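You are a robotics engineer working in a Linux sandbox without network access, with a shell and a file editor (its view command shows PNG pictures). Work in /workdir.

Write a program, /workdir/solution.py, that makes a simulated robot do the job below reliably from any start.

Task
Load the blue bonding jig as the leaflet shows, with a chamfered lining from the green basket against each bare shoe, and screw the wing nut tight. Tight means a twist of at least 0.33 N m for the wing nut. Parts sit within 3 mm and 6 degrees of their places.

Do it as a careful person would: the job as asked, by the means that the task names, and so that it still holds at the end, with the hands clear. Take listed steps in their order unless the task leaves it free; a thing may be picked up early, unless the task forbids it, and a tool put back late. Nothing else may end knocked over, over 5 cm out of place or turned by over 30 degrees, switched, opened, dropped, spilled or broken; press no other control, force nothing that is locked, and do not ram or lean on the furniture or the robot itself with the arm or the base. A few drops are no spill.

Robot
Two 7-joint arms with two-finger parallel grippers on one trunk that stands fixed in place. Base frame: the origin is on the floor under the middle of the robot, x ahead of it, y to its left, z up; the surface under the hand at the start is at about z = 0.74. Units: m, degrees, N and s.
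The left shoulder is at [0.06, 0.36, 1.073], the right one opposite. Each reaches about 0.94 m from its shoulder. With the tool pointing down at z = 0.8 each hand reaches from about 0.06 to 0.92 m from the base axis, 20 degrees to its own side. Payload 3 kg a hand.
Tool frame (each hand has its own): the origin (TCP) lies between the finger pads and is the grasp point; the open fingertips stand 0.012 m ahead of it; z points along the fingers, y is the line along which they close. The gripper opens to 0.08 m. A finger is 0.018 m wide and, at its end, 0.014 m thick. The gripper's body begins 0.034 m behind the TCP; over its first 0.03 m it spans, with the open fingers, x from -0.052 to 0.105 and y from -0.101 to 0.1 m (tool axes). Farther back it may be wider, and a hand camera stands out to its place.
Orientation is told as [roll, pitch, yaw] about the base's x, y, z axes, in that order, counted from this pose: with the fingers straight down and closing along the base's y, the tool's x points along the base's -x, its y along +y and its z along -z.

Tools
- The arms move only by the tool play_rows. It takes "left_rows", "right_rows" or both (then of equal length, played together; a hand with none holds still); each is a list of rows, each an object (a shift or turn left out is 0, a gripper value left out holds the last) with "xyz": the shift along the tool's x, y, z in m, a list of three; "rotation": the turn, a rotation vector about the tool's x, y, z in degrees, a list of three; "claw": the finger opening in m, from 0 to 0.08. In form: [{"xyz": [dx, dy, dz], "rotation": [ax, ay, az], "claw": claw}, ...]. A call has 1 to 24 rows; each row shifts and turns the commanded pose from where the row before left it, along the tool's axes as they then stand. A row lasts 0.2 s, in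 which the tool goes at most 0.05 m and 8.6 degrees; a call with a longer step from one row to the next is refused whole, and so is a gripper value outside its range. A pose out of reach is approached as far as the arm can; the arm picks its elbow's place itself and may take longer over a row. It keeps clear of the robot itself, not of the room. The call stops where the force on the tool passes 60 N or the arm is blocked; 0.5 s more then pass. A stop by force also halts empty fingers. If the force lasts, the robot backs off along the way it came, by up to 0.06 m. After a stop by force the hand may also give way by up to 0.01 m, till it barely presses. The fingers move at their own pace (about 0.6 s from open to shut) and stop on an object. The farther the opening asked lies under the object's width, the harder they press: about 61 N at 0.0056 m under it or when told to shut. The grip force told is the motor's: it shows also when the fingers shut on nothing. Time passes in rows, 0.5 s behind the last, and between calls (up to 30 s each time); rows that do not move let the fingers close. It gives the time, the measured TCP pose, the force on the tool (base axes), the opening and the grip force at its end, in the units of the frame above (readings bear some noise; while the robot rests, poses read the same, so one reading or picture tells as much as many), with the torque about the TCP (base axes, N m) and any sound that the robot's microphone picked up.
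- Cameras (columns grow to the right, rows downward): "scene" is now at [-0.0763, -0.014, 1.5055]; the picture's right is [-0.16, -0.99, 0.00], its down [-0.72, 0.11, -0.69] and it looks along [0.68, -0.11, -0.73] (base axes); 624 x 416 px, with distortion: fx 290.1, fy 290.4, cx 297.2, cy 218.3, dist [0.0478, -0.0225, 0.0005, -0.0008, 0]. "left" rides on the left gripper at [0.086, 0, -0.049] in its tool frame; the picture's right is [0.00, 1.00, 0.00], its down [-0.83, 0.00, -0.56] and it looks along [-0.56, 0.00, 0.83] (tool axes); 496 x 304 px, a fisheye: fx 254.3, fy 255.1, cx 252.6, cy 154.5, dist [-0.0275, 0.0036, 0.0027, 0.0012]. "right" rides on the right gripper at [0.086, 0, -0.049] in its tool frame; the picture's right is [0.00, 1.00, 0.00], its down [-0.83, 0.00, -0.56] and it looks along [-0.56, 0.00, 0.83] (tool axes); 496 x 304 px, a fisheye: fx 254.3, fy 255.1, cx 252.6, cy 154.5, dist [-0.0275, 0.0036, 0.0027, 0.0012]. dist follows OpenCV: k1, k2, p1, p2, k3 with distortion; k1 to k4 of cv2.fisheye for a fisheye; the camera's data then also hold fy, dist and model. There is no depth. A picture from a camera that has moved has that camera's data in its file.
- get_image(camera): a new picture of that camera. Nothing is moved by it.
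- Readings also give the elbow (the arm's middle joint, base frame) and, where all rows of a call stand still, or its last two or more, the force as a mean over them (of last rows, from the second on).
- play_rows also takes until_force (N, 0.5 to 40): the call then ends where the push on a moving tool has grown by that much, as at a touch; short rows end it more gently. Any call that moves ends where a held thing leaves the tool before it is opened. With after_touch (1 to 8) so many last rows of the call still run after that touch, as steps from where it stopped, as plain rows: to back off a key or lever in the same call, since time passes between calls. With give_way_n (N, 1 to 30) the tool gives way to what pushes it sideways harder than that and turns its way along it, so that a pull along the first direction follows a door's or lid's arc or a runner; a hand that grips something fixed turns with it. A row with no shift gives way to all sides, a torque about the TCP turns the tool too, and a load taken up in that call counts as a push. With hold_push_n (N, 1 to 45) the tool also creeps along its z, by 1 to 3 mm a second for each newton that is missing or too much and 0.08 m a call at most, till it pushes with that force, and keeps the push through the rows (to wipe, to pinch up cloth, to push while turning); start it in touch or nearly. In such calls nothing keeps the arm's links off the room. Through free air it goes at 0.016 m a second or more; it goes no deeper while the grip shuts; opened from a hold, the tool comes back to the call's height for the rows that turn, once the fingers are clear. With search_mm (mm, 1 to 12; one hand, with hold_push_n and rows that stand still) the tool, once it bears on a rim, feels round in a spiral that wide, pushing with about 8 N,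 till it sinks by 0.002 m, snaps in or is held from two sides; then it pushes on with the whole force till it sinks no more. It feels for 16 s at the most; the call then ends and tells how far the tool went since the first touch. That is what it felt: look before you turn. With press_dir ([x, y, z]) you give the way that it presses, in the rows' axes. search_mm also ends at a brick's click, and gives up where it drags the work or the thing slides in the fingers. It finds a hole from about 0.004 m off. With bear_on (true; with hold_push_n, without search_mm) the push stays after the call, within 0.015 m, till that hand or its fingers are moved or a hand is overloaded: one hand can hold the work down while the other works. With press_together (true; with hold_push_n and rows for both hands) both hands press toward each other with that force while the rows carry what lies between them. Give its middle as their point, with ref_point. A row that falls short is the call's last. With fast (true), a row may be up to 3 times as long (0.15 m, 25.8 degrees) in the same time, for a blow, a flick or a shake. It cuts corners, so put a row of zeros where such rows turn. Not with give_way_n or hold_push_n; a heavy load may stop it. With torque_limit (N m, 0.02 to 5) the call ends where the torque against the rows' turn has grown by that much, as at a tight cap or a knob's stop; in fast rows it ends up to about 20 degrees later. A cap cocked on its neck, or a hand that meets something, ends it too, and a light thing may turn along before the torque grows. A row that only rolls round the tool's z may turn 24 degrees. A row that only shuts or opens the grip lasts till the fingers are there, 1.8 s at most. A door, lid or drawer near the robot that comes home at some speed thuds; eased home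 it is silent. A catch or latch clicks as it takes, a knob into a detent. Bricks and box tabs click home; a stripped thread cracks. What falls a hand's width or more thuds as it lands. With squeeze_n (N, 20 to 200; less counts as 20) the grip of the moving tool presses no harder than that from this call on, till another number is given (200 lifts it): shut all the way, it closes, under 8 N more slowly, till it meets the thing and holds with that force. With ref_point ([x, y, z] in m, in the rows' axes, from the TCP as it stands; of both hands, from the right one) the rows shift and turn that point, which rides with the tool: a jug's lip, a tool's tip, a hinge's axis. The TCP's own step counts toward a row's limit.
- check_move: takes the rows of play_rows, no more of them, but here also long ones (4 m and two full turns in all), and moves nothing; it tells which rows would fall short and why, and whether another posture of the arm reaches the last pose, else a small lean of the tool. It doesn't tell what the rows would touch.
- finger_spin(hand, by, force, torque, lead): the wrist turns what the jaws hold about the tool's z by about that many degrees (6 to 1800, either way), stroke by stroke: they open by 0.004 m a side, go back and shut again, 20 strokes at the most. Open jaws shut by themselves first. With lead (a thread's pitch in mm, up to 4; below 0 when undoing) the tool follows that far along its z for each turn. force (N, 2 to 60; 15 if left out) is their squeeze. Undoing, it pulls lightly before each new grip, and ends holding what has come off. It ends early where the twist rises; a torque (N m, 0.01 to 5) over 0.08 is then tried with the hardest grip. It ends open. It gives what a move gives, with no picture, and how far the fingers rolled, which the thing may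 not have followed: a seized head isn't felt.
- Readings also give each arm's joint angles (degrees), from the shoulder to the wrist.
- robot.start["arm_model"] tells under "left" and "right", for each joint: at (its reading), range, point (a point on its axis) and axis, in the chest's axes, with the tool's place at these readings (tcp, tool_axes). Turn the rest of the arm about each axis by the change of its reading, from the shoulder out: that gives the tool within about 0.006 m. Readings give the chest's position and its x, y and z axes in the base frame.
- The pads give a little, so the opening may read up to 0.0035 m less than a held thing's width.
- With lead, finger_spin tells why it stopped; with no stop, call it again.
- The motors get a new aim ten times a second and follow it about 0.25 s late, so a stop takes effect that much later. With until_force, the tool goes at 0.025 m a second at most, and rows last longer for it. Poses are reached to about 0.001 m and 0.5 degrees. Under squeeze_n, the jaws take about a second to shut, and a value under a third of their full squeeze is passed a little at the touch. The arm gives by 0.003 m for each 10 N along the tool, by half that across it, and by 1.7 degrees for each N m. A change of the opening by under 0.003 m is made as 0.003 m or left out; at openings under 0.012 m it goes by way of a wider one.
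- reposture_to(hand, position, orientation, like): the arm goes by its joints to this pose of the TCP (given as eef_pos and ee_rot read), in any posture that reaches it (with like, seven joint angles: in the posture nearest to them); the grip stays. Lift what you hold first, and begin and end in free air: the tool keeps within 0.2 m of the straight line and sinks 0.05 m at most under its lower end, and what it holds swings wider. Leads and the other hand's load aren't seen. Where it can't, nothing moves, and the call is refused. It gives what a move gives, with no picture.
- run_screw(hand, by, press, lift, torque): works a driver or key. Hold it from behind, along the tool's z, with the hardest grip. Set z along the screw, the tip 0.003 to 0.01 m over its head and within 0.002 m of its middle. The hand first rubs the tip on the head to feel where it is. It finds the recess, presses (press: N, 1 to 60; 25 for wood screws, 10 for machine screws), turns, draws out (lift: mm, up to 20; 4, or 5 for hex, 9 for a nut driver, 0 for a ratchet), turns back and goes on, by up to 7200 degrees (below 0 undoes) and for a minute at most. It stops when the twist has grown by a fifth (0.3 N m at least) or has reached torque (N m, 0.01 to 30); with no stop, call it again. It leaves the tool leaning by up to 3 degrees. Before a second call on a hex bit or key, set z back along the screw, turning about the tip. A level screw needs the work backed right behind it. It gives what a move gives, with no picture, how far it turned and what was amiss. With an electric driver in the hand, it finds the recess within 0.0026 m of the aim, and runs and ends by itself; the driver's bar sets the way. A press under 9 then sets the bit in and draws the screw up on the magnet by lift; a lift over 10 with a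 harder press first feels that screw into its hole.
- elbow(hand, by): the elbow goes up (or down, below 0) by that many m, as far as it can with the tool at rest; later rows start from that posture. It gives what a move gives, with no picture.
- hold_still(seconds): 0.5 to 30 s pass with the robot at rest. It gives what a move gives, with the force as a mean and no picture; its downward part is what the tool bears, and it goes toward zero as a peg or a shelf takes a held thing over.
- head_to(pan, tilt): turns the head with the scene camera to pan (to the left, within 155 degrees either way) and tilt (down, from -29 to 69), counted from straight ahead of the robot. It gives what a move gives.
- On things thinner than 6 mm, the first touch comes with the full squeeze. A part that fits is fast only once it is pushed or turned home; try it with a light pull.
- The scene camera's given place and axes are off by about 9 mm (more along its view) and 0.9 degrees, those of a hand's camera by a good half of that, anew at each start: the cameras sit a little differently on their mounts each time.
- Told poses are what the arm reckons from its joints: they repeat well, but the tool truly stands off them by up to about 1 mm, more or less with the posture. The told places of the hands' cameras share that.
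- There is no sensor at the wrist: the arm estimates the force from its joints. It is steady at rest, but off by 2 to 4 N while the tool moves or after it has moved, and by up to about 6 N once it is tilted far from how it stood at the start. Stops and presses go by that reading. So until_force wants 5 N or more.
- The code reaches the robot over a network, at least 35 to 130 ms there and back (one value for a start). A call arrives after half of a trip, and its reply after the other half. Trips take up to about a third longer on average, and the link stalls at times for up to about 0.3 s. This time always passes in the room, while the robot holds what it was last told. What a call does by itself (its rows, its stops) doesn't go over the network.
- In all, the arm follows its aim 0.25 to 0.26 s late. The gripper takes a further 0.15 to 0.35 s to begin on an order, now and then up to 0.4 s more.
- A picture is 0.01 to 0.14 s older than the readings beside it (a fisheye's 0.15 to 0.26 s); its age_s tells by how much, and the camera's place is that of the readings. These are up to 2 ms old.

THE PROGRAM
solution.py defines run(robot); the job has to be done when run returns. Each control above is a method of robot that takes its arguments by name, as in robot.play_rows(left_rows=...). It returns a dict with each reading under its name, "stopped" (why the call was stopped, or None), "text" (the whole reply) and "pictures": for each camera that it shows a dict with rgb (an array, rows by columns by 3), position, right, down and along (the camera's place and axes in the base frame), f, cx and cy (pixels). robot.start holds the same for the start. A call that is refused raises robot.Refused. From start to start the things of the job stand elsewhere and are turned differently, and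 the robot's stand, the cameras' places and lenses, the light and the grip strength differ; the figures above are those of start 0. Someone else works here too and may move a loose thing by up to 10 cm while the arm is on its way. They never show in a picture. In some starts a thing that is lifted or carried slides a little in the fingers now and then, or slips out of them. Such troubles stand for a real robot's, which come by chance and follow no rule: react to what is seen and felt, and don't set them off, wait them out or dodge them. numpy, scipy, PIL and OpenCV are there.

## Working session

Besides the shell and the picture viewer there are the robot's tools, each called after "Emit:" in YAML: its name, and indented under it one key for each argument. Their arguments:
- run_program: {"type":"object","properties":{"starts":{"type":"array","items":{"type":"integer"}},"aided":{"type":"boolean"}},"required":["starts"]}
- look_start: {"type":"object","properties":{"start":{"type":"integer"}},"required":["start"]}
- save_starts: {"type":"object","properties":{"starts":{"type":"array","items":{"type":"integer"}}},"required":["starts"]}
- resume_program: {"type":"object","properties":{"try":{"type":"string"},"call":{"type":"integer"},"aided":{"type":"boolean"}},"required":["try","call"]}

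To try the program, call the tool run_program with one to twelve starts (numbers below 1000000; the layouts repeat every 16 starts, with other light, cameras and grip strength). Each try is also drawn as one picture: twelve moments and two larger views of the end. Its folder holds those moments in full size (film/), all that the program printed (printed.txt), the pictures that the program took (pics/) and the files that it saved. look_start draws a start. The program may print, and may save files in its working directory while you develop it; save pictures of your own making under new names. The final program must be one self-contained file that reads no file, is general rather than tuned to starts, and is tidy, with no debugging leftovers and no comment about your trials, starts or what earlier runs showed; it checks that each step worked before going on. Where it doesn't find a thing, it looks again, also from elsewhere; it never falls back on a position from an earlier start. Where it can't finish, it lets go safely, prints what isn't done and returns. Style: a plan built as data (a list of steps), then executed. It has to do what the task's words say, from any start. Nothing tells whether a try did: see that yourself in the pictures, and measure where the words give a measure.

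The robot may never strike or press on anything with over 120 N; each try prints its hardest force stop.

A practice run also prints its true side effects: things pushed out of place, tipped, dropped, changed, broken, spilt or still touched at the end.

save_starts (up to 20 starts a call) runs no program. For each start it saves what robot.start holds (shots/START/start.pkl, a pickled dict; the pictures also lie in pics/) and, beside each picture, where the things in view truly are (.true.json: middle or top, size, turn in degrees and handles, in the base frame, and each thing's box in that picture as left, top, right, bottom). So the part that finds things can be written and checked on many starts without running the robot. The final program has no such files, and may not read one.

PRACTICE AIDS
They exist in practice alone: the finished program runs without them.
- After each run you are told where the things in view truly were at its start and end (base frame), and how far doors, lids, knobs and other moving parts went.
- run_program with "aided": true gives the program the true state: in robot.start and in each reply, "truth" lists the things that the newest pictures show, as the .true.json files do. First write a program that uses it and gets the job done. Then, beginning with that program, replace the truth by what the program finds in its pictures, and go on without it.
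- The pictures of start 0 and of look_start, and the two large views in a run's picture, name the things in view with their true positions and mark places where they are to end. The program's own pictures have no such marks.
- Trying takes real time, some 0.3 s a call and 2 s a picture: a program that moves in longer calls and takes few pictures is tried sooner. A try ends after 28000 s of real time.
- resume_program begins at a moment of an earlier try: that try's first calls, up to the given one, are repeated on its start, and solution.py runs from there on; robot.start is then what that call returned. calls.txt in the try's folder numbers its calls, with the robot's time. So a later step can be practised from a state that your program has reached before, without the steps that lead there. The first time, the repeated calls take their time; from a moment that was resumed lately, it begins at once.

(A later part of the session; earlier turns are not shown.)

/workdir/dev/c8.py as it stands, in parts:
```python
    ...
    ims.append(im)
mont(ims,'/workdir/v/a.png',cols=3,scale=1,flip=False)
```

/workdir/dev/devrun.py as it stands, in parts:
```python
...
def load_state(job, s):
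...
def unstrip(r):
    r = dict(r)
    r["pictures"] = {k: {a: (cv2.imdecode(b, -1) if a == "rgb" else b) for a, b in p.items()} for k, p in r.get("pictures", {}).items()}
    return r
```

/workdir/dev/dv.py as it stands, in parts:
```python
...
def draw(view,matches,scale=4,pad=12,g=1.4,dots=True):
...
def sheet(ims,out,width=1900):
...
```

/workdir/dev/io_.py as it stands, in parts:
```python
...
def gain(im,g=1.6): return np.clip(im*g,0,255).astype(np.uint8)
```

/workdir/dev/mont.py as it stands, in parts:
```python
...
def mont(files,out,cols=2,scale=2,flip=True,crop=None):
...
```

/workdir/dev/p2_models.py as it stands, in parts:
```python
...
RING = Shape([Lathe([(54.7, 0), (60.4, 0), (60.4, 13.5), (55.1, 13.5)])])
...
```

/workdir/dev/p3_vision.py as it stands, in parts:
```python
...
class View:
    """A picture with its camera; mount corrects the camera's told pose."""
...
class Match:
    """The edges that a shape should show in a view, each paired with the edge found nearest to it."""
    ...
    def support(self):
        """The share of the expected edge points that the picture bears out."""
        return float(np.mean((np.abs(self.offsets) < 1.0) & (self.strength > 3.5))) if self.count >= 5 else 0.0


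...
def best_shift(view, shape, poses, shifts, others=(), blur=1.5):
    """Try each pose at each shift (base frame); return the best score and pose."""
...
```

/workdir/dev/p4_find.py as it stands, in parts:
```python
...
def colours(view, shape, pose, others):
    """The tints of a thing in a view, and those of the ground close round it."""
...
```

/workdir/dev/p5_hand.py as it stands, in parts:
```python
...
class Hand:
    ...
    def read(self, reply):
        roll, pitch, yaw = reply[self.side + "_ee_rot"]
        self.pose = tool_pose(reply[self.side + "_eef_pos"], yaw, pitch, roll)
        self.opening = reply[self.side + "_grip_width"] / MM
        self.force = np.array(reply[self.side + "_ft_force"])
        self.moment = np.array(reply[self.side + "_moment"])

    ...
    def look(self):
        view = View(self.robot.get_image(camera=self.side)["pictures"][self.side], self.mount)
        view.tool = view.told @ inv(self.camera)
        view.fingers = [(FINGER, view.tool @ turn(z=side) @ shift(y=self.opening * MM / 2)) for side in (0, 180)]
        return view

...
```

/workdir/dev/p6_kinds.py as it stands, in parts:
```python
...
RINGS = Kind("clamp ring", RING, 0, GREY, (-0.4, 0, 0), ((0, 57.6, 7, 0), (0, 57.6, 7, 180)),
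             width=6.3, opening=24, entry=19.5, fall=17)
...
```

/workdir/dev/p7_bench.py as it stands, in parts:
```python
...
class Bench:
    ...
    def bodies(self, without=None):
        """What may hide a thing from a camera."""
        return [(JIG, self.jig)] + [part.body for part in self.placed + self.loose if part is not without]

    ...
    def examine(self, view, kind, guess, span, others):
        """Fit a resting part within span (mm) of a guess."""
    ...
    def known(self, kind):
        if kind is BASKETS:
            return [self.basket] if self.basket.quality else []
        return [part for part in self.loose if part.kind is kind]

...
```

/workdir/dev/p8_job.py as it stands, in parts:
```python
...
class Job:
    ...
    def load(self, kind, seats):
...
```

```bash
cd /workdir/dev && cat p8_job.py devrun.py t3.py
```

```text
# ---------------------------------------------------------------- doing the job

HOVER, ATTEMPTS = 55.0, 8


@dataclass
class Way:
    """How a part gets to a seat: the hand, the tool's pose at the grip, and the part's pose in the tool."""
    hand: Hand
    part: Part
    grasp: np.ndarray
    held: np.ndarray
    seat: np.ndarray


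class Job:
    def __init__(self, robot):
        self.robot, self.bench = robot, Bench()
        self.hands = [Hand(robot, "right"), Hand(robot, "left")]
        self.active, self.scene = None, None

    # ------------------------------------------------------------ getting about

    def travel(self, hand, goal, load=None, opening=None):
        """Rise, cross at the least height that clears everything, and come down on the goal."""
        boxes = hand_boxes(max(hand.opening, opening or 0), 0)
        if load is not None:
            boxes = np.concatenate([boxes, [[load.min(0), load.max(0)]]])
        clouds, start = self.bench.clouds(margin=7.0), hand.aim
        clear = lambda pose: (np.isfinite(hand.strain(pose, 12)) and lowest(pose, boxes) > self.bench.table + 0.048
                              and np.isfinite(crowding(pose, boxes, clouds)))
        bearing = hand.bearing((start[:3, 3] + goal[:3, 3]) / 2)
        detours = [[]] + [[tool_pose((*(hand.shoulder[:2] + polar(away, bearing)), 0), yaw_and_tilt(like)[0])]
                          for away in (0.55, 0.42) for like in (start, goal)]
        for detour, height in itertools.product(detours, self.bench.table + np.arange(0.06, 0.33, 0.012)):
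            stops = [raised(pose, max(height - pose[2, 3], 0) / MM) for pose in (start, *detour, goal)]
            if all(map(clear, stops)) and all(clear(p) for a, b in zip(stops, stops[1:]) for p in hand.path(a, b, 15)):
                hand.move(*stops, goal, stride=STRIDE if load is None else LOADED_STRIDE, opening=opening)
                return
        raise Trouble(f"the {hand.side} hand has no clear way")

    def use(self, hand):
        """Make this the hand at work: the other one goes aside, and this one's camera is calibrated."""
        if self.active not in (None, hand):
            self.travel(self.active, self.active.park)
        self.active = hand
        if not hand.calibrated:
            self.calibrate(hand)

    def viewpoint(self, hand, target, distance, yaw, pitch):
        """The cost and the pose of the best look at a target, near this heading (from the arm's) and pitch."""
        poses = [(0.03 * abs(y) + 0.1 * abs(p) + hand.strain(pose), pose)
                 for y in (0, 25, -25, 50, -50) for p in (0, -10, -20, -30, -40) if pitch + p > -26
                 for pose in [hand.looking_at(target, distance, hand.bearing(target) + yaw + y, pitch + p)]]
        boxes, clouds = hand_boxes(OPEN), self.bench.clouds(margin=15.0)
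        return cheapest(poses, lambda pose: crowding(pose, boxes, clouds)
                        if lowest(pose, boxes) > self.bench.table + 0.088 else np.inf)

    # ------------------------------------------------------------ finding things

    def get_bearings(self):
        """Put both arms aside and find the jig, the basket and the leaflets with the head's camera."""
        for hand in self.hands:
            hand.move(hand.park, opening=OPEN)
        pan, tilt = self.robot.start["head pan, tilt"]
        for turned in (0, 30, -30, 60, -60):
            if turned:
                self.robot.head_to(pan=pan + turned, tilt=tilt)
            self.scene = View(self.robot.get_image(camera="scene")["pictures"]["scene"])
            jig = find_blue_plate(self.scene, Map((0.6, 0), 0.7, 0.003), TABLE_GUESS + PLATE_THICK * MM)
            if jig is not None:
                self.bench.set_jig(jig)
                self.map_room()
                return
        raise Trouble("the blue jig was not found")

    def map_room(self):
        """Place the basket and the leaflets by the head's picture, shifted so that its jig falls on the known one."""
        bench, jig = self.bench, self.bench.jig[:3, 3]
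        shown = find_blue_plate(self.scene, Map(jig, 0.2, 0.003), jig[2])
        if shown is not None:
            self.scene.pose = shift(*(jig - shown[:3, 3])) @ self.scene.pose
        beyond = np.linalg.norm(jig[:2] - self.scene.pose[:2, 3])
        bench.boards = find_boards(self.scene, Map(jig, 0.8, 0.003), bench.table, beyond)
        guess, = scan(self.scene, Map(jig, 0.5, 0.004), BASKET, BASKETS.tint, np.eye(4), bench.table, np.arange(0, 180, 3), 1)
        bench.basket = Part(BASKETS, guess)

    def calibrate(self, hand):
        """Look at the jig from several sides to learn where it is and how the hand's camera truly sits."""
        bench, first = self.bench, not any(h.calibrated for h in self.hands)
        views, spotted, guess = [], [], bench.jig
        for distance, yaw, pitch in ((0.21, 0, 25), (0.17, -75, 22), (0.17, 0, -15), (0.17, 75, 22), (0.17, 60, -5),
                                     (0.19, -45, 0), (0.24, 30, 15), (0.24, -30, 15)):
            pose = self.viewpoint(hand, guess[:3, 3] + 0.01 * UP, distance, yaw, pitch)[1]
            if pose is None or len(views) == 5:
                continue
            self.travel(hand, pose, opening=OPEN)
            view = hand.look()
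            unsure = first and not views
            if unsure:
                plate = find_blue_plate(view, Map(guess[:3, 3], 0.16, 0.002), guess[2, 3])
                guess = guess if plate is None else plate
            others = [(p.kind.shape, p.pose) for p in bench.placed]
            support, jig = spot_jig(view, guess, others, (0, 90, 180, 270) if unsure else (0,))
            if support > 0.6:
                views, spotted, guess = views + [view], spotted + [jig], level(jig)
        if len(views) < 3:
            raise Trouble(f"the {hand.side} camera does not make out the jig")
        hand.mount, jig = calibrate(views, spotted)
        hand.calibrated = True
        print("DBG calibrated", hand.side, len(views), as_six(hand.mount), as_six(jig))
        if first:
            bench.set_jig(jig)
            self.map_room()

    def survey(self, wanted, near=None):
        """Look over the table, outward from a place, till as many of each kind are known as wanted."""
        bench = self.bench
        missing = lambda: [kind for kind, count in wanted.items() if len(bench.known(kind)) < count]
        away = bench.jig[:3, 3] - bench.basket.middle
        focus = bench.jig[:3, 3] + 0.13 * away / np.linalg.norm(away) if near is None else near
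        spots = np.r_[focus[:2], bench.table] + grid(450, 450, 0, step=150)
        spots = [spot for spot in sorted(spots, key=lambda spot: np.linalg.norm(spot - focus))
                 if np.linalg.norm(spot - bench.jig[:3, 3]) < 0.55 and not bench.behind_boards(spot)]
        for yaw, distance in ((0, 0.27), (60, 0.22), (-60, 0.22)):
            views = []
            for spot in spots[:40 if yaw == 0 else 9]:
                if not missing():
                    return
                if any(view.shows_well(spot) for view in views):
                    continue
                looks = [(cost + 4 * (hand is not self.active), hand, pose) for hand in self.hands
                         for cost, pose in [self.viewpoint(hand, spot, distance, yaw, 22)] if pose is not None]
                if looks:
                    _, hand, pose = min(looks, key=lambda look: look[0])
                    self.use(hand)
                    self.travel(hand, pose, opening=OPEN)
                    views.append(hand.look())
                    for kind in missing():
                        bench.notice(views[-1], kind)
                    print("DBG survey", spot, [(p.kind.name, round(p.quality, 2)) for p in bench.loose])

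    # ------------------------------------------------------------ choosing a way

    def grasp_cost(self, hand, part, grasp):
        kind, table = part.kind, self.bench.table
        boxes, body = hand_boxes(kind.opening, kind.width), BODY_BOXES * MM
        over_table = (lowest(grasp, body) - table) / MM
        if lowest(grasp, boxes) < table + 2 * MM or over_table < 20 or gap(grasp, body, carry(part.pose, kind.shape.cloud)) < 4:
            return np.inf
        return (0.1 * max(45 - over_table, 0) + 0.1 * hand.strain(raised(grasp, HOVER), 8)
                + crowding(grasp, boxes, self.bench.clouds(without=part)))

    def release(self, part, tool):
        """The cost of letting a part go with the tool at this pose, and how far (mm) above it that has to be."""
        kind = part.kind
        boxes, clouds = hand_boxes(min(max(kind.width + 7, 14), OPEN), kind.width), self.bench.clouds(without=part)
        free = lambda by: (lowest(raised(tool, by), boxes) > self.bench.table + 2 * MM
                           and np.isfinite(crowding(raised(tool, by), boxes, clouds)))
        low, high = 0.0, 0.0 if free(0) else kind.fall
        if not free(high):
            return np.inf, kind.fall
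        while high - low > 0.6:
            low, high = (low, (low + high) / 2) if free((low + high) / 2) else ((low + high) / 2, high)
        return 0.12 * high + crowding(raised(tool, high), boxes, clouds[:-1]), high

    def choose(self, kind, parts, seats, pitches, end_twist=None):
        """The easiest way to bring one of the parts to one of the seats, or None."""
        ways = {}

        def effort(option):
            hand, grip, pitch = option
            held = inv(kind.gripping(grip, pitch))
            grasps = [(hand.strain(grasp) + 0.12 * abs(roll), (part, grasp))
                      for part in parts for spin in kind.spins() for roll in kind.rolls
                      for grasp in [part.pose @ turn(z=spin) @ kind.gripping(grip, pitch, roll)]]
            taking, taken = cheapest(grasps, lambda item: self.grasp_cost(hand, *item))
            if taken is None:
                return np.inf
            twist, weight = (hand.twist(taken[1]), 0.003) if end_twist is None else (end_twist, 0.05)
            ends = [(hand.strain(seat @ inv(held)) + weight * abs(hand.twist(seat @ inv(held)) - twist), seat)
                    for place in seats for spin in kind.spins() for seat in [place @ turn(z=spin)]]
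            putting, seat = cheapest(ends, lambda seat: self.release(taken[0], seat @ inv(held))[0])
            ways[option] = Way(hand, *taken, held, seat)
            return taking + putting

        options = [(0.1 * abs(pitch) + 1.5 * (hand is not self.active) + 1.5 * (not hand.calibrated)
                    + 4 * (grip[2] > kind.grips[0][2]), (hand, grip, pitch))
                   for hand in self.hands for grip in kind.grips for pitch in pitches]
        cost, option = cheapest(options, effort)
        print("DBG choose", kind.name, round(cost, 1), option and (option[0].side, *option[1:]))
        return ways.get(option)

    def plan(self, kind, seats):
        """A way to a seat on the jig or, where there is none, to a free place that allows one; and which it is."""
        bench, upright = self.bench, {"pitches": (0,), "end_twist": 140} if kind is NUTS else {"pitches": kind.pitches}
        if not bench.known(kind):
            self.survey({kind: 1}, bench.basket.middle if kind is LININGS else None)
        if not bench.known(kind):
            raise Trouble(f"no {kind.name} was found")
        way = self.choose(kind, bench.known(kind), seats, **upright)
        if way:
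            return way, True
        for spot in bench.free_spots(kind):
            places = [shift(*spot) @ turn(z=yaw) @ shift(*-kind.shape.middle * [1, 1, 0]) for yaw in range(0, kind.period or 1, 45)]
            places = [place for place in places if self.choose(kind, [Part(kind, place)], seats, **upright)]
            way = places and self.choose(kind, bench.known(kind), places, kind.pitches)
            if way:
                return way, False
        bench.forget(kind)
        raise Trouble(f"no hand can bring the {kind.name} to its seat")

    # ------------------------------------------------------------ taking and putting

    def pick(self, kind, seats):
        """Take a part; returns its way and whether that leads to the jig."""
        bench = self.bench
        for _ in range(5):
            way, direct = self.plan(kind, seats)
            hand, part = way.hand, way.part
            self.use(hand)
            grip, before = inv(part.pose) @ way.grasp, part.pose
            self.travel(hand, raised(way.grasp, HOVER), opening=kind.opening)
            if not bench.look_again(hand.look(), part):
                self.survey({kind: 1}, part.middle)
            elif misfit(kind, part.pose, before)[0] < 15 and np.isfinite(self.grasp_cost(hand, part, part.pose @ grip)):
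                break
        else:
            raise Trouble(f"the {kind.name} is not where it was seen")
        top = (carry(part.pose, kind.shape.points)[:, 2].max() - lowest(part.pose @ grip, hand_boxes(kind.opening))) / MM
        hand.move(raised(part.pose @ grip, top + 5), stride=15)
        if not bench.look_closely(hand.look(), part):
            raise Trouble(f"the {kind.name} has moved")
        hand.trim(raised(part.pose @ grip, top + 3))
        left = hand.lower((hand.pose[2, 3] - (part.pose @ grip)[2, 3]) / MM)
        print("DBG grasp off", as_six(inv(part.pose @ grip) @ hand.pose), left)
        if left > 1.5:
            raise Trouble(f"the fingers met something at the {kind.name}")
        hand.grip(0)
        print("DBG width", hand.opening)
        if not max(kind.width - 5, 0.8) < hand.opening < kind.width + 3:
            raise Trouble(f"the grip missed the {kind.name}")
        bench.take(part)
        hand.move(raised(hand.aim, 22), stride=5)
        return way, direct

    def carry_to(self, way, height):
        kind, seat = way.part.kind, way.seat
        self.travel(way.hand, raised(seat @ inv(way.held), height), load=carry(way.held, kind.shape.points))

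    def line_up(self, way):
        """Measure the held part against the jig and bring it just over its seat; returns the tool's seated pose."""
        hand, kind = way.hand, way.part.kind
        for _ in range(3):
            view = hand.look()
            way.held = self.bench.held_in(view, kind, way.held)
            jig = self.bench.jig_in(view, [(kind.shape, view.tool @ way.held)])
            goal = level(jig) @ inv(self.bench.jig) @ way.seat @ inv(way.held)
            off = as_six(inv(goal) @ raised(hand.pose, (goal[2, 3] - hand.pose[2, 3]) / MM))
            print("DBG line up", as_six(inv(self.bench.jig) @ jig), off)
            if np.linalg.norm(off[:3]) < 3 and np.linalg.norm(off[3:]) < 4:
                break
            hand.move(raised(goal, kind.entry + 8), stride=NEAR_STRIDE)
        hand.trim(raised(goal, kind.entry + 3))
        return goal

    def put_on_jig(self, way):
        hand, kind = way.hand, way.part.kind
        self.carry_to(way, kind.entry + 10)
        for _ in range(4):
            goal = self.line_up(way)
            above = lambda: (hand.pose[2, 3] - goal[2, 3]) / MM
            fall = self.release(way.part, goal)[1]
            left = hand.lower(above() - fall - 0.3, until=12)
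            print("DBG lowered", fall, left, above(), hand.force)
            if above() < kind.fall + 0.8:
                break
            hand.move(raised(goal, kind.entry + 8), stride=5)
        else:
            raise Trouble(f"the {kind.name} does not go onto its seat")
        self.let_go(hand, kind)

    def let_go(self, hand, kind):
        hand.grip(max(kind.width + 7, 14))
        hand.move(raised(hand.aim, 15), stride=5)
        hand.move(raised(hand.aim, HOVER - 15), opening=OPEN)

    def set_aside(self, way):
        """Set the part down on a free place, to take it anew."""
        hand, kind = way.hand, way.part.kind
        self.carry_to(way, 45)
        way.held = self.bench.held_in(hand.look(), kind, way.held)
        hand.move(raised(way.seat @ inv(way.held), 6), stride=NEAR_STRIDE)
        hand.lower(6)
        self.let_go(hand, kind)
        self.bench.loose.append(Part(kind, way.seat, GOOD))

    def load(self, kind, seats):
        bench = self.bench
        way, direct = self.pick(kind, bench.free_seats(kind, seats))
        if not direct:
            self.set_aside(way)
            return False
        self.put_on_jig(way)
        part, (distance, angle) = bench.seated_in(way.hand.look(), kind, way.seat)
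        print("DBG seated", kind.name, round(part.quality, 2), as_six(inv(way.seat) @ part.pose), distance, angle)
        bench.placed.append(part)
        return True


class Recorder:
    def __init__(self, robot):
        self.robot, self.start, self.Refused, self.log, self.n = robot, robot.start, robot.Refused, [], 0
        self.log.append(("start", {}, self.strip(robot.start)))

    @staticmethod
    def strip(r):
        r = dict(r)
        r["pictures"] = {k: {a: (cv2.imencode(".png", b)[1] if a == "rgb" else b) for a, b in p.items()} for k, p in r.get("pictures", {}).items()}
        return r

    def __getattr__(self, name):
        def call(**kw):
            r = getattr(self.robot, name)(**kw)
            self.n += 1
            self.log.append((name, kw, self.strip(r)))
            if r.get("stopped"): print("   [%d] stopped:" % self.n, r["stopped"])
            if name == "get_image": print("   [%d] picture" % self.n)
            t = r.get("text", "")
            if "sound" in t or "hear" in t: print("   [%d]" % self.n, [l for l in t.splitlines() if "sound" in l or "hear" in l])
            return r
        return call


def dump_state(job):
    b = job.bench
    P = lambda p: p and (p.kind.name, p.pose, p.quality)
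    return dict(jig=b.jig, table=b.table, basket=P(b.basket), rest=b.rest, boards=b.boards, loose=[P(p) for p in b.loose], placed=[P(p) for p in b.placed],
                vacated=list(b.vacated), active=job.active and job.active.side, hands=[(h.mount, h.calibrated, h.aim, h.pose, h.opening) for h in job.hands])


def load_state(job, s):
    b = job.bench
    K = {k.name: k for k in (SHOES, RINGS, LININGS, CONES, WASHERS, NUTS, BASKETS)}
    P = lambda p: p and Part(K[p[0]], p[1], p[2])
    b.jig, b.table, b.basket, b.rest, b.boards, b.vacated = s["jig"], s["table"], P(s["basket"]), s["rest"], s["boards"], list(s["vacated"])
    b.loose, b.placed = [P(p) for p in s["loose"]], [P(p) for p in s["placed"]]
    for h, x in zip(job.hands, s["hands"]):
        h.mount, h.calibrated, h.aim, h.pose, h.opening = x
        if h.side == s["active"]: job.active = h


def unstrip(r):
    r = dict(r)
    r["pictures"] = {k: {a: (cv2.imdecode(b, -1) if a == "rgb" else b) for a, b in p.items()} for k, p in r.get("pictures", {}).items()}
    return r


RESUME = None
def run(robot):
    import pickle, time, traceback
    np.set_printoptions(precision=2, suppress=True, linewidth=170)
    rec, states, first = Recorder(robot), {}, 0
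    try:
        if RESUME:
            old = pickle.load(open(f"/workdir/runs/{RESUME[0]}/log.pkl", "rb")); first = RESUME[1]
            rec.n = old["states"][first][0]; rec.log = old["log"][:rec.n + 1]; rec.start = unstrip(rec.log[0][2]); states = {k: v for k, v in old["states"].items() if k < first}
            job = Job(rec); load_state(job, old["states"][first][1])
        else:
            job = Job(rec)
            job.get_bearings()
            job.use(job.hands[0])
            job.survey({BASKETS: 1}, job.bench.basket.middle)
            job.survey({SHOES: 3, RINGS: 1, CONES: 1, WASHERS: 1, NUTS: 1})
        for i, (action, kind, seats, words) in list(enumerate(PLAN))[first:]:
            states[i] = rec.n, dump_state(job)
            print("== step", i, words, "call", rec.n, "cpu", round(time.process_time()))
            if action != "load": break
            while not job.load(kind, seats): pass
    except Exception:
        print(traceback.format_exc())
    finally:
        pickle.dump(dict(log=rec.log, states=states), open("log.pkl", "wb"))
```

```bash
cd /workdir && ls; cat build.sh; cat dev/p1_geom.py dev/p2_models.py; cat dev/dv.py
```

```text
build.sh
dev
pics
runs
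shots
solution.py
start0
v
#!/bin/bash
cd /workdir; cat dev/p[0-9]*_*.py dev/devrun.py dev/$1.py > solution.py
if [ -n "$2" ]; then sed -i "s/^RESUME = None/RESUME = ('$2', $3)/" solution.py; python -c "
import pickle; print('resume call', pickle.load(open('runs/$2/log.pkl','rb'))['states'][$3][0])"; fi
python -c "import solution"
import itertools
from dataclasses import dataclass

import cv2
import numpy as np
from scipy.ndimage import uniform_filter1d
from scipy.optimize import least_squares
from scipy.spatial import cKDTree
from scipy.spatial.transform import Rotation

MM = 0.001
UP = np.array([0.0, 0.0, 1.0])


# ---------------------------------------------------------------- poses (4 x 4 matrices)

def shift(x=0.0, y=0.0, z=0.0):
    pose = np.eye(4)
    pose[:3, 3] = x, y, z
    return pose


def turn(x=0.0, y=0.0, z=0.0):
    """A turn by a rotation vector in degrees."""
    pose = np.eye(4)
    pose[:3, :3] = Rotation.from_rotvec([x, y, z], degrees=True).as_matrix()
    return pose


def nudge(six):
    """A shift (mm) followed by a turn (degrees)."""
    return shift(*np.multiply(six[:3], MM)) @ turn(*six[3:])


def as_six(pose):
    return np.r_[pose[:3, 3] / MM, Rotation.from_matrix(pose[:3, :3]).as_rotvec(degrees=True)]


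def inv(pose):
    out = np.eye(4)
    out[:3, :3] = pose[:3, :3].T
    out[:3, 3] = -pose[:3, :3].T @ pose[:3, 3]
    return out


def carry(pose, points):
    return np.asarray(points, float) @ pose[:3, :3].T + pose[:3, 3]


def heading(pose):
    return np.degrees(np.arctan2(pose[1, 0], pose[0, 0]))


def lean(pose):
    """The angle between a pose's z and the vertical."""
    return np.degrees(np.arccos(np.clip(pose[2, 2], -1, 1)))


def wrap(angle, period=360.0):
    return (angle + period / 2) % period - period / 2


def polar(radius, angle):
    angle = np.radians(angle)
    return np.stack([radius * np.cos(angle), radius * np.sin(angle)], -1)


# ---------------------------------------------------------------- solids (dimensions in mm)

EDGE_STEP = 0.8


def along(start, end):
    """Evenly spaced points on a straight edge, and their tangents."""
    start, end = np.asarray(start, float), np.asarray(end, float)
    length = np.linalg.norm(end - start)
    count = max(2, int(length / EDGE_STEP))
    part = (np.arange(count)[:, None] + 0.5) / count
    return start + part * (end - start), np.tile((end - start) / length, (count, 1))


def arc(radius, first=0.0, last=360.0, centre=(0.0, 0.0)):
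    count = max(8, int(np.radians(abs(last - first)) * radius / EDGE_STEP))
    return polar(radius, np.linspace(first, last, count + 1)) + centre


def line(start, end):
    count = max(2, int(np.linalg.norm(np.subtract(end, start)) / EDGE_STEP))
    return np.linspace(start, end, count + 1)


def at_height(curve, height):
    """A flat curve as an edge at a height: its points and tangents."""
    tangents = np.gradient(curve, axis=0)
    tangents /= np.linalg.norm(tangents, axis=1)[:, None]
    return np.c_[curve, np.full(len(curve), height)], np.c_[tangents, np.zeros(len(curve))]


class Region:
    """A flat area with a quick inside test; it is a little lean, so that no edge hides itself."""
    CELL = 0.1

    def __init__(self, outlines):
        self.origin = np.min(outlines[0], 0) - 1.0
        size = ((np.max(outlines[0], 0) + 1.0 - self.origin) / self.CELL).astype(int)
        cells = np.zeros(size[::-1], np.uint8)
        cv2.fillPoly(cells, [np.round((o - self.origin) / self.CELL).astype(np.int32) for o in outlines], 1)
        self.cells = cv2.erode(cells, cv2.getStructuringElement(cv2.MORPH_ELLIPSE, (7, 7))) > 0

    def holds(self, u, v):
        col = np.clip((u - self.origin[0]) / self.CELL + 0.5, 0, self.cells.shape[1] - 1).astype(int)
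        row = np.clip((v - self.origin[1]) / self.CELL + 0.5, 0, self.cells.shape[0] - 1).astype(int)
        return self.cells[row, col]


class Prism:
    """A closed chain of curves drawn out along z, with holes given as chains."""

    def __init__(self, chain, low, high, holes=(), place=np.eye(4)):
        self.chain, self.low, self.high, self.place = chain, low, high, place
        self.holes = [np.vstack([curve[:-1] for curve in hole]) for hole in holes]
        self.region = Region([np.vstack(chain)] + self.holes)

    def holds(self, points):
        x, y, z = np.moveaxis(points, -1, 0)
        return self.region.holds(x, y) & (z > self.low + 0.25) & (z < self.high - 0.25)

    def edges(self, eye):
        found = [at_height(c, z) for z in (self.high, self.low) for c in self.chain + self.holes]
        for curve in self.chain:
            step, ray = np.diff(curve, axis=0), curve[:-1] - eye[:2]
            facing = np.sign(step[:, 0] * ray[:, 1] - step[:, 1] * ray[:, 0])
            for corner in [curve[0], *curve[1:-1][facing[1:] * facing[:-1] < 0]]:
                found.append(along([*corner, self.low], [*corner, self.high]))
        return found


class Lathe:
    """A closed profile of (radius, height) turned about z."""

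    def __init__(self, profile, place=np.eye(4)):
        self.profile, self.place = np.array(profile, float), place
        self.region = Region([np.where(self.profile[:, :1] > 0, self.profile, self.profile - [2, 0])])

    def holds(self, points):
        return self.region.holds(np.hypot(points[..., 0], points[..., 1]), points[..., 2])

    def edges(self, eye):
        found = [at_height(arc(r), z) for r, z in self.profile if r > 0]
        bearing, away = np.degrees(np.arctan2(eye[1], eye[0])), np.hypot(*eye[:2])
        for (r0, z0), (r1, z1) in zip(self.profile, self.profile[1:]):
            if min(r0, r1) > 0 and abs(z1 - z0) > 3:
                at_eye = r0 + (r1 - r0) * (eye[2] - z0) / (z1 - z0)
                if abs(at_eye) < away:
                    spread = np.degrees(np.arccos(at_eye / away))
                    for side in (bearing - spread, bearing + spread):
                        found.append(along([*polar(r0, side), z0], [*polar(r1, side), z1]))
        return found


class Shape:
    """Solids and painted lines that make up one thing; points go in and out in metres."""

    def __init__(self, solids, marks=()):
        self.solids, self.marks = solids, list(marks)
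        self.points = self.edges(np.array([0.3, 0.2, 0.5]))[0]
        self.box = np.array([self.points.min(0) - MM, self.points.max(0) + MM])
        self.middle = self.box.mean(0)
        cells = np.stack(np.meshgrid(*(np.arange(a, b, 2.5 * MM) for a, b in self.box.T)), -1).reshape(-1, 3)
        cells = cells[self.holds(cells)]
        skin = [~self.holds(cells + 2.5 * MM * way) for way in np.vstack([np.eye(3), -np.eye(3)])]
        self.cloud = np.vstack([self.points[::2], cells[np.any(skin, 0)][::3]])

    def holds(self, points):
        inside = np.all((points > self.box[0]) & (points < self.box[1]), -1)
        near = points[inside] / MM
        inside[inside] = np.any([s.holds(carry(inv(s.place), near)) for s in self.solids], 0)
        return inside

    def edges(self, eye):
        """Points on the creases and outlines seen from eye, their tangents, and each one's curve."""
        found = list(self.marks)
        for solid in self.solids:
            found += [(carry(solid.place, p), t @ solid.place[:3, :3].T)
                      for p, t in solid.edges(carry(inv(solid.place), eye / MM))]
        curve = np.concatenate([np.full(len(p), i) for i, (p, _) in enumerate(found)])
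        return np.vstack([p for p, _ in found]) * MM, np.vstack([t for _, t in found]), curve


def polygon(corners):
    return [line(a, b) for a, b in zip(corners, [*corners[1:], corners[0]])]


def block(x, y, z, place=np.eye(4)):
    return Prism(polygon([(x[0], y[0]), (x[1], y[0]), (x[1], y[1]), (x[0], y[1])]), *z, place=place)


def sector(inner, outer, half):
    return [arc(outer, -half, half), line(polar(outer, half), polar(inner, half)),
            arc(inner, half, -half), line(polar(inner, -half), polar(outer, -half))]


def rounded(half_x, half_y, radius):
    """The chain round a rectangle with round corners."""
    corners = [arc(radius, 90 * i, 90 * i + 90, (sx * (half_x - radius), sy * (half_y - radius)))
               for i, (sx, sy) in enumerate([(1, 1), (-1, 1), (-1, -1), (1, -1)])]
    return [c for a, b in zip(corners, corners[1:] + corners[:1]) for c in (a, line(a[-1], b[0]))]


def peg(radius, height, taper, tip, at=(0.0, 0.0)):
    return Lathe([(0, 0), (radius, 0), (radius, height - taper), (tip, height), (0, height)], shift(*at))


# ---------------------------------------------------------------- the things of the job

PLATE, PLATE_THICK, STUD_HEIGHT, SHOE_HEIGHT = 74.0, 13.0, 51.2, 19.5
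STATIONS = (60.0, 180.0, 300.0)
PIN_CIRCLE, BUSH_ANGLE, HOLE_ANGLE = 38.25, -40.0, 30.0

JIG = Shape(
    [block((-PLATE, PLATE), (-PLATE, PLATE), (-PLATE_THICK, 0)), peg(4.9, STUD_HEIGHT, 1.2, 3.9)]
    + [peg(3.77, 16.1, 3.0, 2.5, polar(PIN_CIRCLE, a + BUSH_ANGLE)) for a in STATIONS]
    + [peg(3.7, 12.3, 2.5, 2.5, polar(PIN_CIRCLE, a + HOLE_ANGLE)) for a in STATIONS]
    + [Prism(sector(49.7, 54.1, 22.8), 0, 4.8, place=turn(z=a - 60)) for a in STATIONS]
    + [Prism(sector(49.8, 53.1, 21.3), 4.8, 8.0, place=turn(z=a - 60)) for a in STATIONS]
    + [Lathe([(0, 0), (5.2, 0), (5.2, 3.2), (0, 3.2)], shift(x, y)) for x in (-65, 65) for y in (-65, 65)])
BUSH, HOLE = polar(PIN_CIRCLE, BUSH_ANGLE), polar(PIN_CIRCLE, HOLE_ANGLE)
SHOE = Shape([Prism(sector(26.0, 48.6, 51.5), 0, SHOE_HEIGHT, [[arc(4.25, centre=BUSH)], [arc(4.42, centre=HOLE)]])],
             [at_height(arc(6.06, centre=BUSH), SHOE_HEIGHT)])
RING = Shape([Lathe([(54.7, 0), (60.4, 0), (60.4, 13.5), (55.1, 13.5)])])
LINING = Shape([Prism([arc(54.2, -29.3, 29.3), line(polar(54.2, 29.3), polar(51.8, 34.6)),
                       line(polar(51.8, 34.6), polar(50, 34.6)), arc(50, 34.6, -34.6),
                       line(polar(50, -34.6), polar(51.8, -34.6)), line(polar(51.8, -34.6), polar(54.2, -29.3))], 0, 19.2)])
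CONE = Shape([Lathe([(5.4, 0), (19.8, 0), (25.0, 13.0), (28.7, 13.0), (28.7, 16.0), (14.9, 17.0), (14.9, 25.9),
                     (5.4, 25.9)])])
WASHER = Shape([Lathe([(5.4, 0), (14.9, 0), (14.9, 3.5), (5.4, 3.5)])])
WING = polygon([(9, 1.4), (17, 4.1), (24.3, 13), (24.3, 19), (21.5, 22.2), (16.6, 22.2), (9, 11)])
NUT = Shape([Lathe([(5.2, 0), (10.3, 0), (10.3, 10.3), (5.2, 10.3)])]
            + [Prism(WING, -1.9, 1.9, place=turn(z=a) @ turn(x=90)) for a in (0, 180)])
REST = Shape([block((-21.6, 21.6), (-21.8, 21.8), (0, 3.2)), block((-21.6, 21.6), (-7.2, 7.2), (3.2, 11.5))])
BASKET = Shape([Prism(rounded(145.7, 98.9, 35), 71, 75, [rounded(140, 93.2, 29)])])

FINGER = Shape([Prism(polygon([(-0.4, 10.4), (-0.4, -4.8), (7.65, -4.8), (18.3, -21.6), (12.1, -21.6), (12.1, -36),
                               (25.9, -36), (25.9, -20.85), (13.8, -3.0), (13.8, 10.4)]), -8.45, 8.45,
                      place=turn(z=90) @ turn(x=90))],
               [along((x, 8.9, -4.8), (x, 8.9, 10.4)) for x in (-8.45, 8.45)])
import sys,json,glob,time,pickle,os
for f in sorted(glob.glob('/workdir/dev/p[0-9]*_*.py')): exec(compile(open(f).read(),f,'exec'))
from io_ import load,gain
from mont import mont
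def draw(view,matches,scale=4,pad=12,g=1.4,dots=True):
    px=np.vstack([m.targets for m in matches if m.count]) 
    lo=np.maximum(px.min(0)-pad,0).astype(int); hi=np.minimum(px.max(0)+pad,view.rgb.shape[1::-1]).astype(int)
    im=gain(view.rgb[lo[1]:hi[1],lo[0]:hi[0],::-1],g); im=cv2.resize(im,None,fx=scale,fy=scale,interpolation=cv2.INTER_CUBIC)
    for m in matches:
        for t,n,o,w in zip(m.targets,m.normals,m.offsets,m.weights):
            p=(t-n*o-lo+0.5)*scale-0.5
            cv2.circle(im,tuple(np.round(p*8).astype(int)),5,(0,255,0) if abs(o)<0.6 and w>0.05 else (0,0,255),-1,cv2.LINE_AA,3)
    return im[::-1,::-1].copy()
def sheet(ims,out,width=1900):
    rows=[[]];w=0
    for im in ims:
        if w+im.shape[1]>width and rows[-1]: rows.append([]); w=0
        rows[-1].append(im); w+=im.shape[1]
    W=max(sum(i.shape[1] for i in r) for r in rows); H=sum(max(i.shape[0] for i in r) for r in rows)
    c=np.zeros((H,W,3),np.uint8); y=0
    for r in rows:
        x=0
        for i in r: c[y:y+i.shape[0],x:x+i.shape[1]]=i; x+=i.shape[1]
        y+=max(i.shape[0] for i in r)
    cv2.imwrite(out,c)
np.set_printoptions(precision=2,suppress=True,linewidth=170)
```

```bash
cd /workdir && grep -v picture runs/012_start3/printed.txt | sed 's/np.float64//g' | cut -c1-260; cat dev/data.py
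```

```text
DBG calibrated right 5 [-1.76 -3.51 -1.55  0.11  0.54  0.22] [502.36  -8.22 754.47  -0.18  -0.01   0.73]
DBG survey [0.54 0.19 0.74] []
DBG survey [ 0.47 -0.13  0.74] [('shoe', (1.56)), ('clamp ring', (1.41)), ('washer', (1.35))]
DBG survey [ 0.32 -0.13  0.74] [('shoe', (1.56)), ('clamp ring', (1.41)), ('washer', (1.35)), ('shoe', (1.46)), ('shoe', (1.38))]
DBG survey [ 0.62 -0.13  0.74] [('shoe', (1.56)), ('clamp ring', (1.41)), ('washer', (1.35)), ('shoe', (1.46)), ('shoe', (1.38)), ('spreader cone', (1.35)), ('wing nut', (1.39))]
== step 0 put a shoe on its pins call 21 cpu 20
DBG choose shoe 0.5 ('right', (30.3, 0, 10.5, 180), 0)
DBG again shoe 1.47 [-0.59  0.92 -0.07 -0.   -0.    1.07]
DBG close 0.74 504 [ 0.25 -0.08 -0.24 -0.   -0.   -0.15]
DBG grasp off [-0.49 -0.76  0.26 -0.   -0.1  -0.26] 0.0
DBG width 76.2
DBG held 0.83 504 [ 0.15 -0.01 -0.04  0.02 -0.82  0.17]
DBG held 0.82 504 [-0.08  0.08  0.21  0.45 -1.08  0.5 ]
DBG line up [ 0.26 -0.33 -0.42 -0.01 -0.02  0.04] [ 0.13  0.06  0.    0.12 -0.72  0.24]
DBG lowered 0.0 0.0 0.7027327084289103 [ 0.4 -1.8  1.3]
DBG seated shoe 0.87 [ 0.09  0.47  2.11  0.77  1.5  -0.14] 1.3246283808888801 1.6942075695635228
== step 1 put a shoe on its pins call 37 cpu 22
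DBG choose shoe 1.0 ('right', (30.3, 0, 10.5, 180), 0)
DBG again shoe 1.53 [-1.1  -0.77  0.   -0.   -0.   -1.05]
DBG close 0.81 504 [ 1.06  0.73 -0.19  0.   -0.    0.39]
DBG grasp off [-0.16  0.89  0.58  0.2  -0.    0.16] 0.0
DBG width 76.39999999999999
DBG held 0.83 504 [ 0.03 -0.04 -0.16 -0.77 -0.83 -0.44]
DBG held 0.83 504 [ 0.03 -0.04 -0.16 -0.77 -0.83 -0.44]
DBG line up [-0.5   0.29 -0.25  0.   -0.02  0.11] [-0.79 -0.67 -0.   -0.67 -0.63 -0.4 ]
DBG lowered 0.0 0.0 0.6459200004040877 [-0.5 -0.5  0.1]
DBG seated shoe 0.84 [ 1.08 -0.63  1.97 -0.68  1.06  0.59] 1.8628037400610606 1.388642813552664
== step 2 put a shoe on its pins call 57 cpu 25
DBG choose shoe 3.1 ('right', (30.3, 0, 10.5, 0), -8)
DBG again shoe 1.36 [-1.14 -0.51 -0.04  0.   -0.    1.33]
DBG close 0.8 557 [ 0.17 -0.39 -0.24  0.   -0.    0.36]
DBG grasp off [ 0.1  -0.2  -0.07 -0.01  0.4  -0.07] 0.0
DBG width 76.39999999999999
DBG held 0.8 547 [-0.73  0.25  0.24  0.38 -0.27  1.01]
DBG held 0.78 548 [-0.95  0.24  0.4   0.42 -0.2   1.16]
DBG line up [ 0.05  0.16 -0.54 -0.03  0.08 -0.05] [ 0.76  0.33 -0.1   0.27 -0.27  0.9 ]
DBG lowered 0.0 0.0 0.9068849529620948 [ 1.3 -0.9  1.7]
DBG seated shoe 0.8 [-0.23  0.02  0.24 -0.15 -1.2   0.61] 1.0819263562801866 1.3515424316037974
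== step 3 lay the clamp ring round the shoes call 78 cpu 27
DBG choose clamp ring 2.1 ('right', (0, 57.6, 7, 0), 0)
DBG again clamp ring 1.2 [ 0.8   0.24 -0.29  0.   -0.   -0.  ]
DBG survey [ 0.57 -0.21  0.74] [('washer', (1.35)), ('spreader cone', (1.35)), ('wing nut', (1.39))]
DBG survey [ 0.42 -0.21  0.74] [('washer', (1.35)), ('spreader cone', (1.35)), ('wing nut', (1.39)), ('clamp ring', (1.28))]
DBG choose clamp ring 2.1 ('right', (0, 57.6, 7, 0), 0)
DBG again clamp ring 1.21 [ 1.55  0.92 -0.43  0.   -0.   -0.  ]
DBG survey [ 0.56 -0.21  0.74] [('washer', (1.35)), ('spreader cone', (1.35)), ('wing nut', (1.39))]
DBG survey [ 0.41 -0.21  0.74] [('washer', (1.35)), ('spreader cone', (1.35)), ('wing nut', (1.39)), ('clamp ring', (1.27))]
DBG choose clamp ring 2.1 ('right', (0, 57.6, 7, 0), 0)
DBG again clamp ring 1.17 [ 1.37  1.16 -0.35  0.   -0.   -0.  ]
DBG survey [ 0.56 -0.21  0.74] [('washer', (1.35)), ('spreader cone', (1.35)), ('wing nut', (1.39))]
DBG survey [ 0.41 -0.21  0.74] [('washer', (1.35)), ('spreader cone', (1.35)), ('wing nut', (1.39)), ('clamp ring', (1.27))]
DBG choose clamp ring 2.1 ('right', (0, 57.6, 7, 0), 0)
DBG again clamp ring 1.2 [ 0.29 -0.04 -0.73  0.    0.   -0.  ]
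DBG survey [ 0.57 -0.21  0.74] [('washer', (1.35)), ('spreader cone', (1.35)), ('wing nut', (1.39))]
DBG survey [ 0.42 -0.21  0.74] [('washer', (1.35)), ('spreader cone', (1.35)), ('wing nut', (1.39)), ('clamp ring', (1.27))]
DBG choose clamp ring 2.1 ('right', (0, 57.6, 7, 0), 0)
DBG again clamp ring 1.18 [ 0.83  1.73 -0.59  0.    0.   -0.  ]
DBG survey [ 0.56 -0.21  0.74] [('washer', (1.35)), ('spreader cone', (1.35)), ('wing nut', (1.39))]
DBG survey [ 0.41 -0.21  0.74] [('washer', (1.35)), ('spreader cone', (1.35)), ('wing nut', (1.39))]
DBG survey [ 0.71 -0.21  0.74] [('washer', (1.35)), ('spreader cone', (1.35)), ('wing nut', (1.39))]
DBG survey [ 0.26 -0.21  0.74] [('washer', (1.35)), ('spreader cone', (1.35)), ('wing nut', (1.39))]
DBG survey [0.56 0.09 0.74] [('washer', (1.35)), ('spreader cone', (1.35)), ('wing nut', (1.39))]
DBG survey [ 0.56 -0.51  0.74] [('washer', (1.35)), ('spreader cone', (1.35)), ('wing nut', (1.39))]
DBG survey [0.71 0.09 0.74] [('washer', (1.35)), ('spreader cone', (1.35)), ('wing nut', (1.39))]
DBG survey [ 0.41 -0.51  0.74] [('washer', (1.35)), ('spreader cone', (1.35)), ('wing nut', (1.39))]
DBG survey [ 0.71 -0.51  0.74] [('washer', (1.35)), ('spreader cone', (1.35)), ('wing nut', (1.39))]
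DBG survey [0.26 0.09 0.74] [('washer', (1.35)), ('spreader cone', (1.35)), ('wing nut', (1.39))]
DBG survey [0.56 0.24 0.74] [('washer', (1.35)), ('spreader cone', (1.35)), ('wing nut', (1.39))]
DBG calibrated left 5 [ 0.89 -0.02  1.97  0.18 -0.54  0.39] [502.74  -8.08 754.25  -0.08   0.07   0.69]
Traceback (most recent call last):
  File "solution.py", line 1438, in run
    while not job.load(kind, seats): pass
              ~~~~~~~~^^^^^^^^^^^^^
  File "solution.py", line 1359, in load
    way, direct = self.pick(kind, bench.free_seats(kind, seats))
                  ~~~~~~~~~^^^^^^^^^^^^^^^^^^^^^^^^^^^^^^^^^^^^^
  File "solution.py", line 1284, in pick
    self.survey({kind: 1}, part.middle)
    ~~~~~~~~~~~^^^^^^^^^^^^^^^^^^^^^^^^
  File "solution.py", line 1196, in survey
    self.travel(hand, pose, opening=OPEN)
    ~~~~~~~~~~~^^^^^^^^^^^^^^^^^^^^^^^^^^
  File "solution.py", line 1097, in travel
    hand.move(*stops, goal, stride=STRIDE if load is None else LOADED_STRIDE, opening=opening)
    ~~~~~~~~~^^^^^^^^^^^^^^^^^^^^^^^^^^^^^^^^^^^^^^^^^^^^^^^^^^^^^^^^^^^^^^^^^^^^^^^^^^^^^^^^^
  File "solution.py", line 766, in move
    raise Trouble(f"the {self.side} arm was held up: {stopped}")
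<run_path>.Trouble: the left arm was held up: the arm fell short

from dv import *
RUNS={0:'010',9:'010',1:'011',3:'011',6:'011',12:'011',13:'011',15:'011'}
def get(S):
    d=pickle.load(open(f'/workdir/runs/{RUNS[S]}_start{S}/data.pkl','rb'))
    d['scene']=load(f'/workdir/runs/{RUNS[S]}_start{S}/pics/004_scene')
    tr={}
    for c in ('scene','left','right'):
        for t in json.load(open(f'/workdir/shots/{S}/pics/000_{c}.true.json'))['things']: tr[(t['name'],tuple(t['centre']))]=t
    d['truth']=list(tr.values()); return d
def mk(v,mount=np.eye(4)):
    side,tag,pic,cam,op=v; w=View(pic,mount); w.tool=w.told@inv(cam); w.cam=cam; w.tag=tag; w.side=side; w.opening=op
    w.fingers=[(FINGER,w.tool@turn(z=a)@shift(y=op*MM/2)) for a in (0,180)]; return w
OFF={'bare clutch shoe':(SHOE,32.7),'chamfered lining':(LINING,48.0),'clamp ring':(RING,0),'spreader cone':(CONE,0),'thick washer':(WASHER,0),'wing nut':(NUT,0),'washer rest':(REST,0),'green basket':(BASKET,0)}
def tposes(d,name):
    return [shift(*t['centre'][:2],t['foot_top_z'][0])@turn(z=t['yaw'])@shift(x=-OFF[name][1]*MM) for t in d['truth'] if t['name']==name]
def views(S,d,tag=None):
    cal=pickle.load(open('/workdir/v/cal.pkl','rb'))
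    return [mk(x,cal[S,x[0]][0]) for x in d['views'] if tag in (None,x[1])]
```

```bash
cd /workdir && ls v | head -80; ls runs runs/012_start3 runs/012_start3/pics; cat dev/io_.py dev/mont.py; cat runs/012_start3/calls.txt | sed -n 75,90p
```

```text
a.png
all0.png
all1.png
b.png
c.png
cal.pkl
cal14_left.pkl
cal14_right.pkl
d.png
rows.pkl
runs:
002_start1
003_start5
004_start0
005_start0
006_start3
007_start14
008_start14
009_start14
010_start0
010_start9
011_start1
011_start12
011_start13
011_start15
011_start3
011_start6
012_start3

runs/012_start3:
calls.txt
film
film.png
log.pkl
pics
printed.txt
solution.py

runs/012_start3/pics:
000_left.json
000_left.png
000_right.json
000_right.png
000_scene.json
000_scene.png
004_scene.json
004_scene.png
007_right.json
007_right.png
010_right.json
010_right.png
012_right.json
012_right.png
015_right.json
015_right.png
017_right.json
017_right.png
020_right.json
020_right.png
022_right.json
022_right.png
025_right.json
025_right.png
028_right.json
028_right.png
030_right.json
030_right.png
033_right.json
033_right.png
040_right.json
040_right.png
048_right.json
048_right.png
050_right.json
050_right.png
053_right.json
053_right.png
063_right.json
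063_right.png
072_right.json
072_right.png
076_right.json
076_right.png
078_right.json
078_right.png
088_right.json
088_right.png
097_right.json
097_right.png
100_right.json
100_right.png
102_right.json
102_right.png
104_right.json
104_right.png
107_right.json
107_right.png
109_right.json
109_right.png
111_right.json
111_right.png
114_right.json
114_right.png
116_right.json
116_right.png
118_right.json
118_right.png
121_right.json
121_right.png
123_right.json
123_right.png
125_right.json
125_right.png
128_right.json
128_right.png
130_right.json
130_right.png
132_right.json
132_right.png
134_right.json
134_right.png
137_right.json
137_right.png
139_right.json
139_right.png
141_right.json
141_right.png
144_right.json
144_right.png
146_right.json
146_right.png
148_right.json
148_right.png
151_right.json
151_right.png
153_right.json
153_right.png
157_left.json
157_left.png
159_left.json
159_left.png
161_left.json
161_left.png
164_left.json
164_left.png
166_left.json
166_left.png
import json,cv2,glob,numpy as np
def load(path):
    path=path.replace('.png','')
    d=json.load(open(path+'.json')); d['rgb']=cv2.imread(path+'.png')[:,:,::-1].copy(); return d
def ortho(v,c,z,half,res,yaw=0):
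    n=int(half/res); a=np.arange(-n,n+1)*res
    X,Y=np.meshgrid(a,-a); cs,sn=np.cos(np.radians(yaw)),np.sin(np.radians(yaw))
    P=np.stack([c[0]+cs*X-sn*Y,c[1]+sn*X+cs*Y,np.full_like(X,z)],-1)
    uv=v.project(P).astype(np.float32)
    return cv2.remap(np.ascontiguousarray(v.rgb[:,:,::-1]),uv[...,0],uv[...,1],cv2.INTER_CUBIC)
def gain(im,g=1.6): return np.clip(im*g,0,255).astype(np.uint8)
import cv2,glob,numpy as np,sys
def mont(files,out,cols=2,scale=2,flip=True,crop=None):
    ims=[]
    for x in files:
        im=cv2.imread(x) if isinstance(x,str) else x
        if flip: im=im[::-1,::-1]
        if crop: im=im[crop[1]:crop[3],crop[0]:crop[2]]
        im=cv2.resize(im,None,fx=scale,fy=scale,interpolation=cv2.INTER_CUBIC)
        if isinstance(x,str): cv2.putText(im,x.split('/')[-1][:-4],(4,16),0,0.55,(0,255,255),1)
        ims.append(im)
    while len(ims)%cols: ims.append(ims[0]*0)
    cv2.imwrite(out,np.vstack([np.hstack(ims[i:i+cols]) for i in range(0,len(ims),cols)]))
75 137.4 s play_rows
76 139.0 s play_rows
77 140.2 s play_rows
78 140.3 s get_image
79 146.0 s play_rows
80 146.1 s get_image
81 149.6 s play_rows
82 149.6 s get_image
83 151.7 s play_rows
84 151.7 s get_image
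85 157.8 s play_rows
86 157.8 s get_image
87 161.3 s play_rows
88 161.4 s get_image
89 163.4 s play_rows
90 163.5 s get_image
```

View /workdir/start0/pics/000_scene.png

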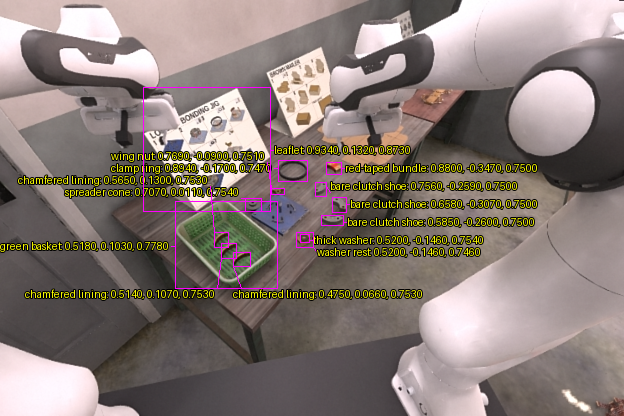

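```bash
cd /workdir/dev && cat > lg.py <<'EOF'
from dv import *
exec(open('/workdir/dev/devrun.py').read())
class Fake:
    def __init__(s,start): s.start=start
class Run:
    def __init__(s,name):
        s.name=name
        d=pickle.load(open(glob.glob(f'/workdir/runs/{name}*/log.pkl')[0],'rb')); s.log,s.states=d['log'],d['states']
        s.start=unstrip(s.log[0][2])
    def job(s,step=None):
        j=Job(Fake(s.start)); load_state(j,s.states[max(s.states) if step is None else step][1]); return j
    def pics(s): return [i for i,l in enumerate(s.log) if l[0]=='get_image']
    def view(s,i,step=None):
        j=s.job(step); side=s.log[i][1]['camera']; r=unstrip(s.log[i][2])
        if side=='scene': return View(r['pictures'][side])
        h=[h for h in j.hands if h.side==side][0]
        k=i
        while side+'_grip_width' not in s.log[k][2]: k-=1
        h.read(s.log[k][2])
        class R:
            def get_image(self,camera): return r
        h.robot=R(); return h.look()
    def show(s,ids,out='/workdir/v/a.png',cols=2,scale=1.6,crop=None,g=1.2):
        ims=[]
        for i in ids:
            p=list(unstrip(s.log[i][2])['pictures'].values())[0]['rgb'][:,:,::-1]
            if s.log[i][1].get('camera')!='scene': p=p[::-1,::-1]
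            else: p=cv2.resize(p,(496,304))
            if crop: p=p[crop[1]:crop[3],crop[0]:crop[2]]
            p=cv2.resize(gain(p,g),None,fx=scale,fy=scale,interpolation=cv2.INTER_CUBIC); cv2.putText(p,str(i),(4,18),0,0.6,(0,255,255),2); ims.append(p)
        mont(ims,out,cols,1,False)
EOF
cat > d1.py <<'EOF'
from lg import *
r=Run('012_start3'); print(r.pics())
j=r.job(3); b=j.bench; ring=b.known(RINGS)[0]; ims=[]
for i in (80,86):
    v=r.view(i); p=b.examine(v,RINGS,ring.pose,10,b.bodies(without=ring))
    m=Match(v,v.pose,RING,p.pose,v.fingers,2.0)
    thing,ground=colours(v,RING,p.pose,[])
    print(i,p.quality,m.support(),m.count,best_shift(v,RING,[p.pose],np.zeros((1,3)),v.fingers,1.0)[0],thing,ground)
    ims.append(draw(v,[m],3))
sheet(ims,'/workdir/v/a.png')
EOF
python d1.py
```

```text
[3, 5, 7, 9, 11, 13, 15, 17, 19, 21, 23, 25, 31, 37, 39, 41, 49, 57, 60, 62, 70, 78, 80, 82, 84, 86, 88, 90, 92, 94, 96, 98, 100, 102, 104, 106, 108, 110, 112, 114, 116, 118, 120, 122, 124, 126, 129, 131, 133, 135, 137]
80 1.195622520159734 0.5962236746550472 1377 0.5358809948672507 [-0.78 -0.02  0.04] [-0.46  0.11  0.06]
86 1.2101419166293135 0.6215429403202329 1374 0.5232396938154892 [-0.86 -0.02  0.04] [-0.53  0.11  0.06]
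```

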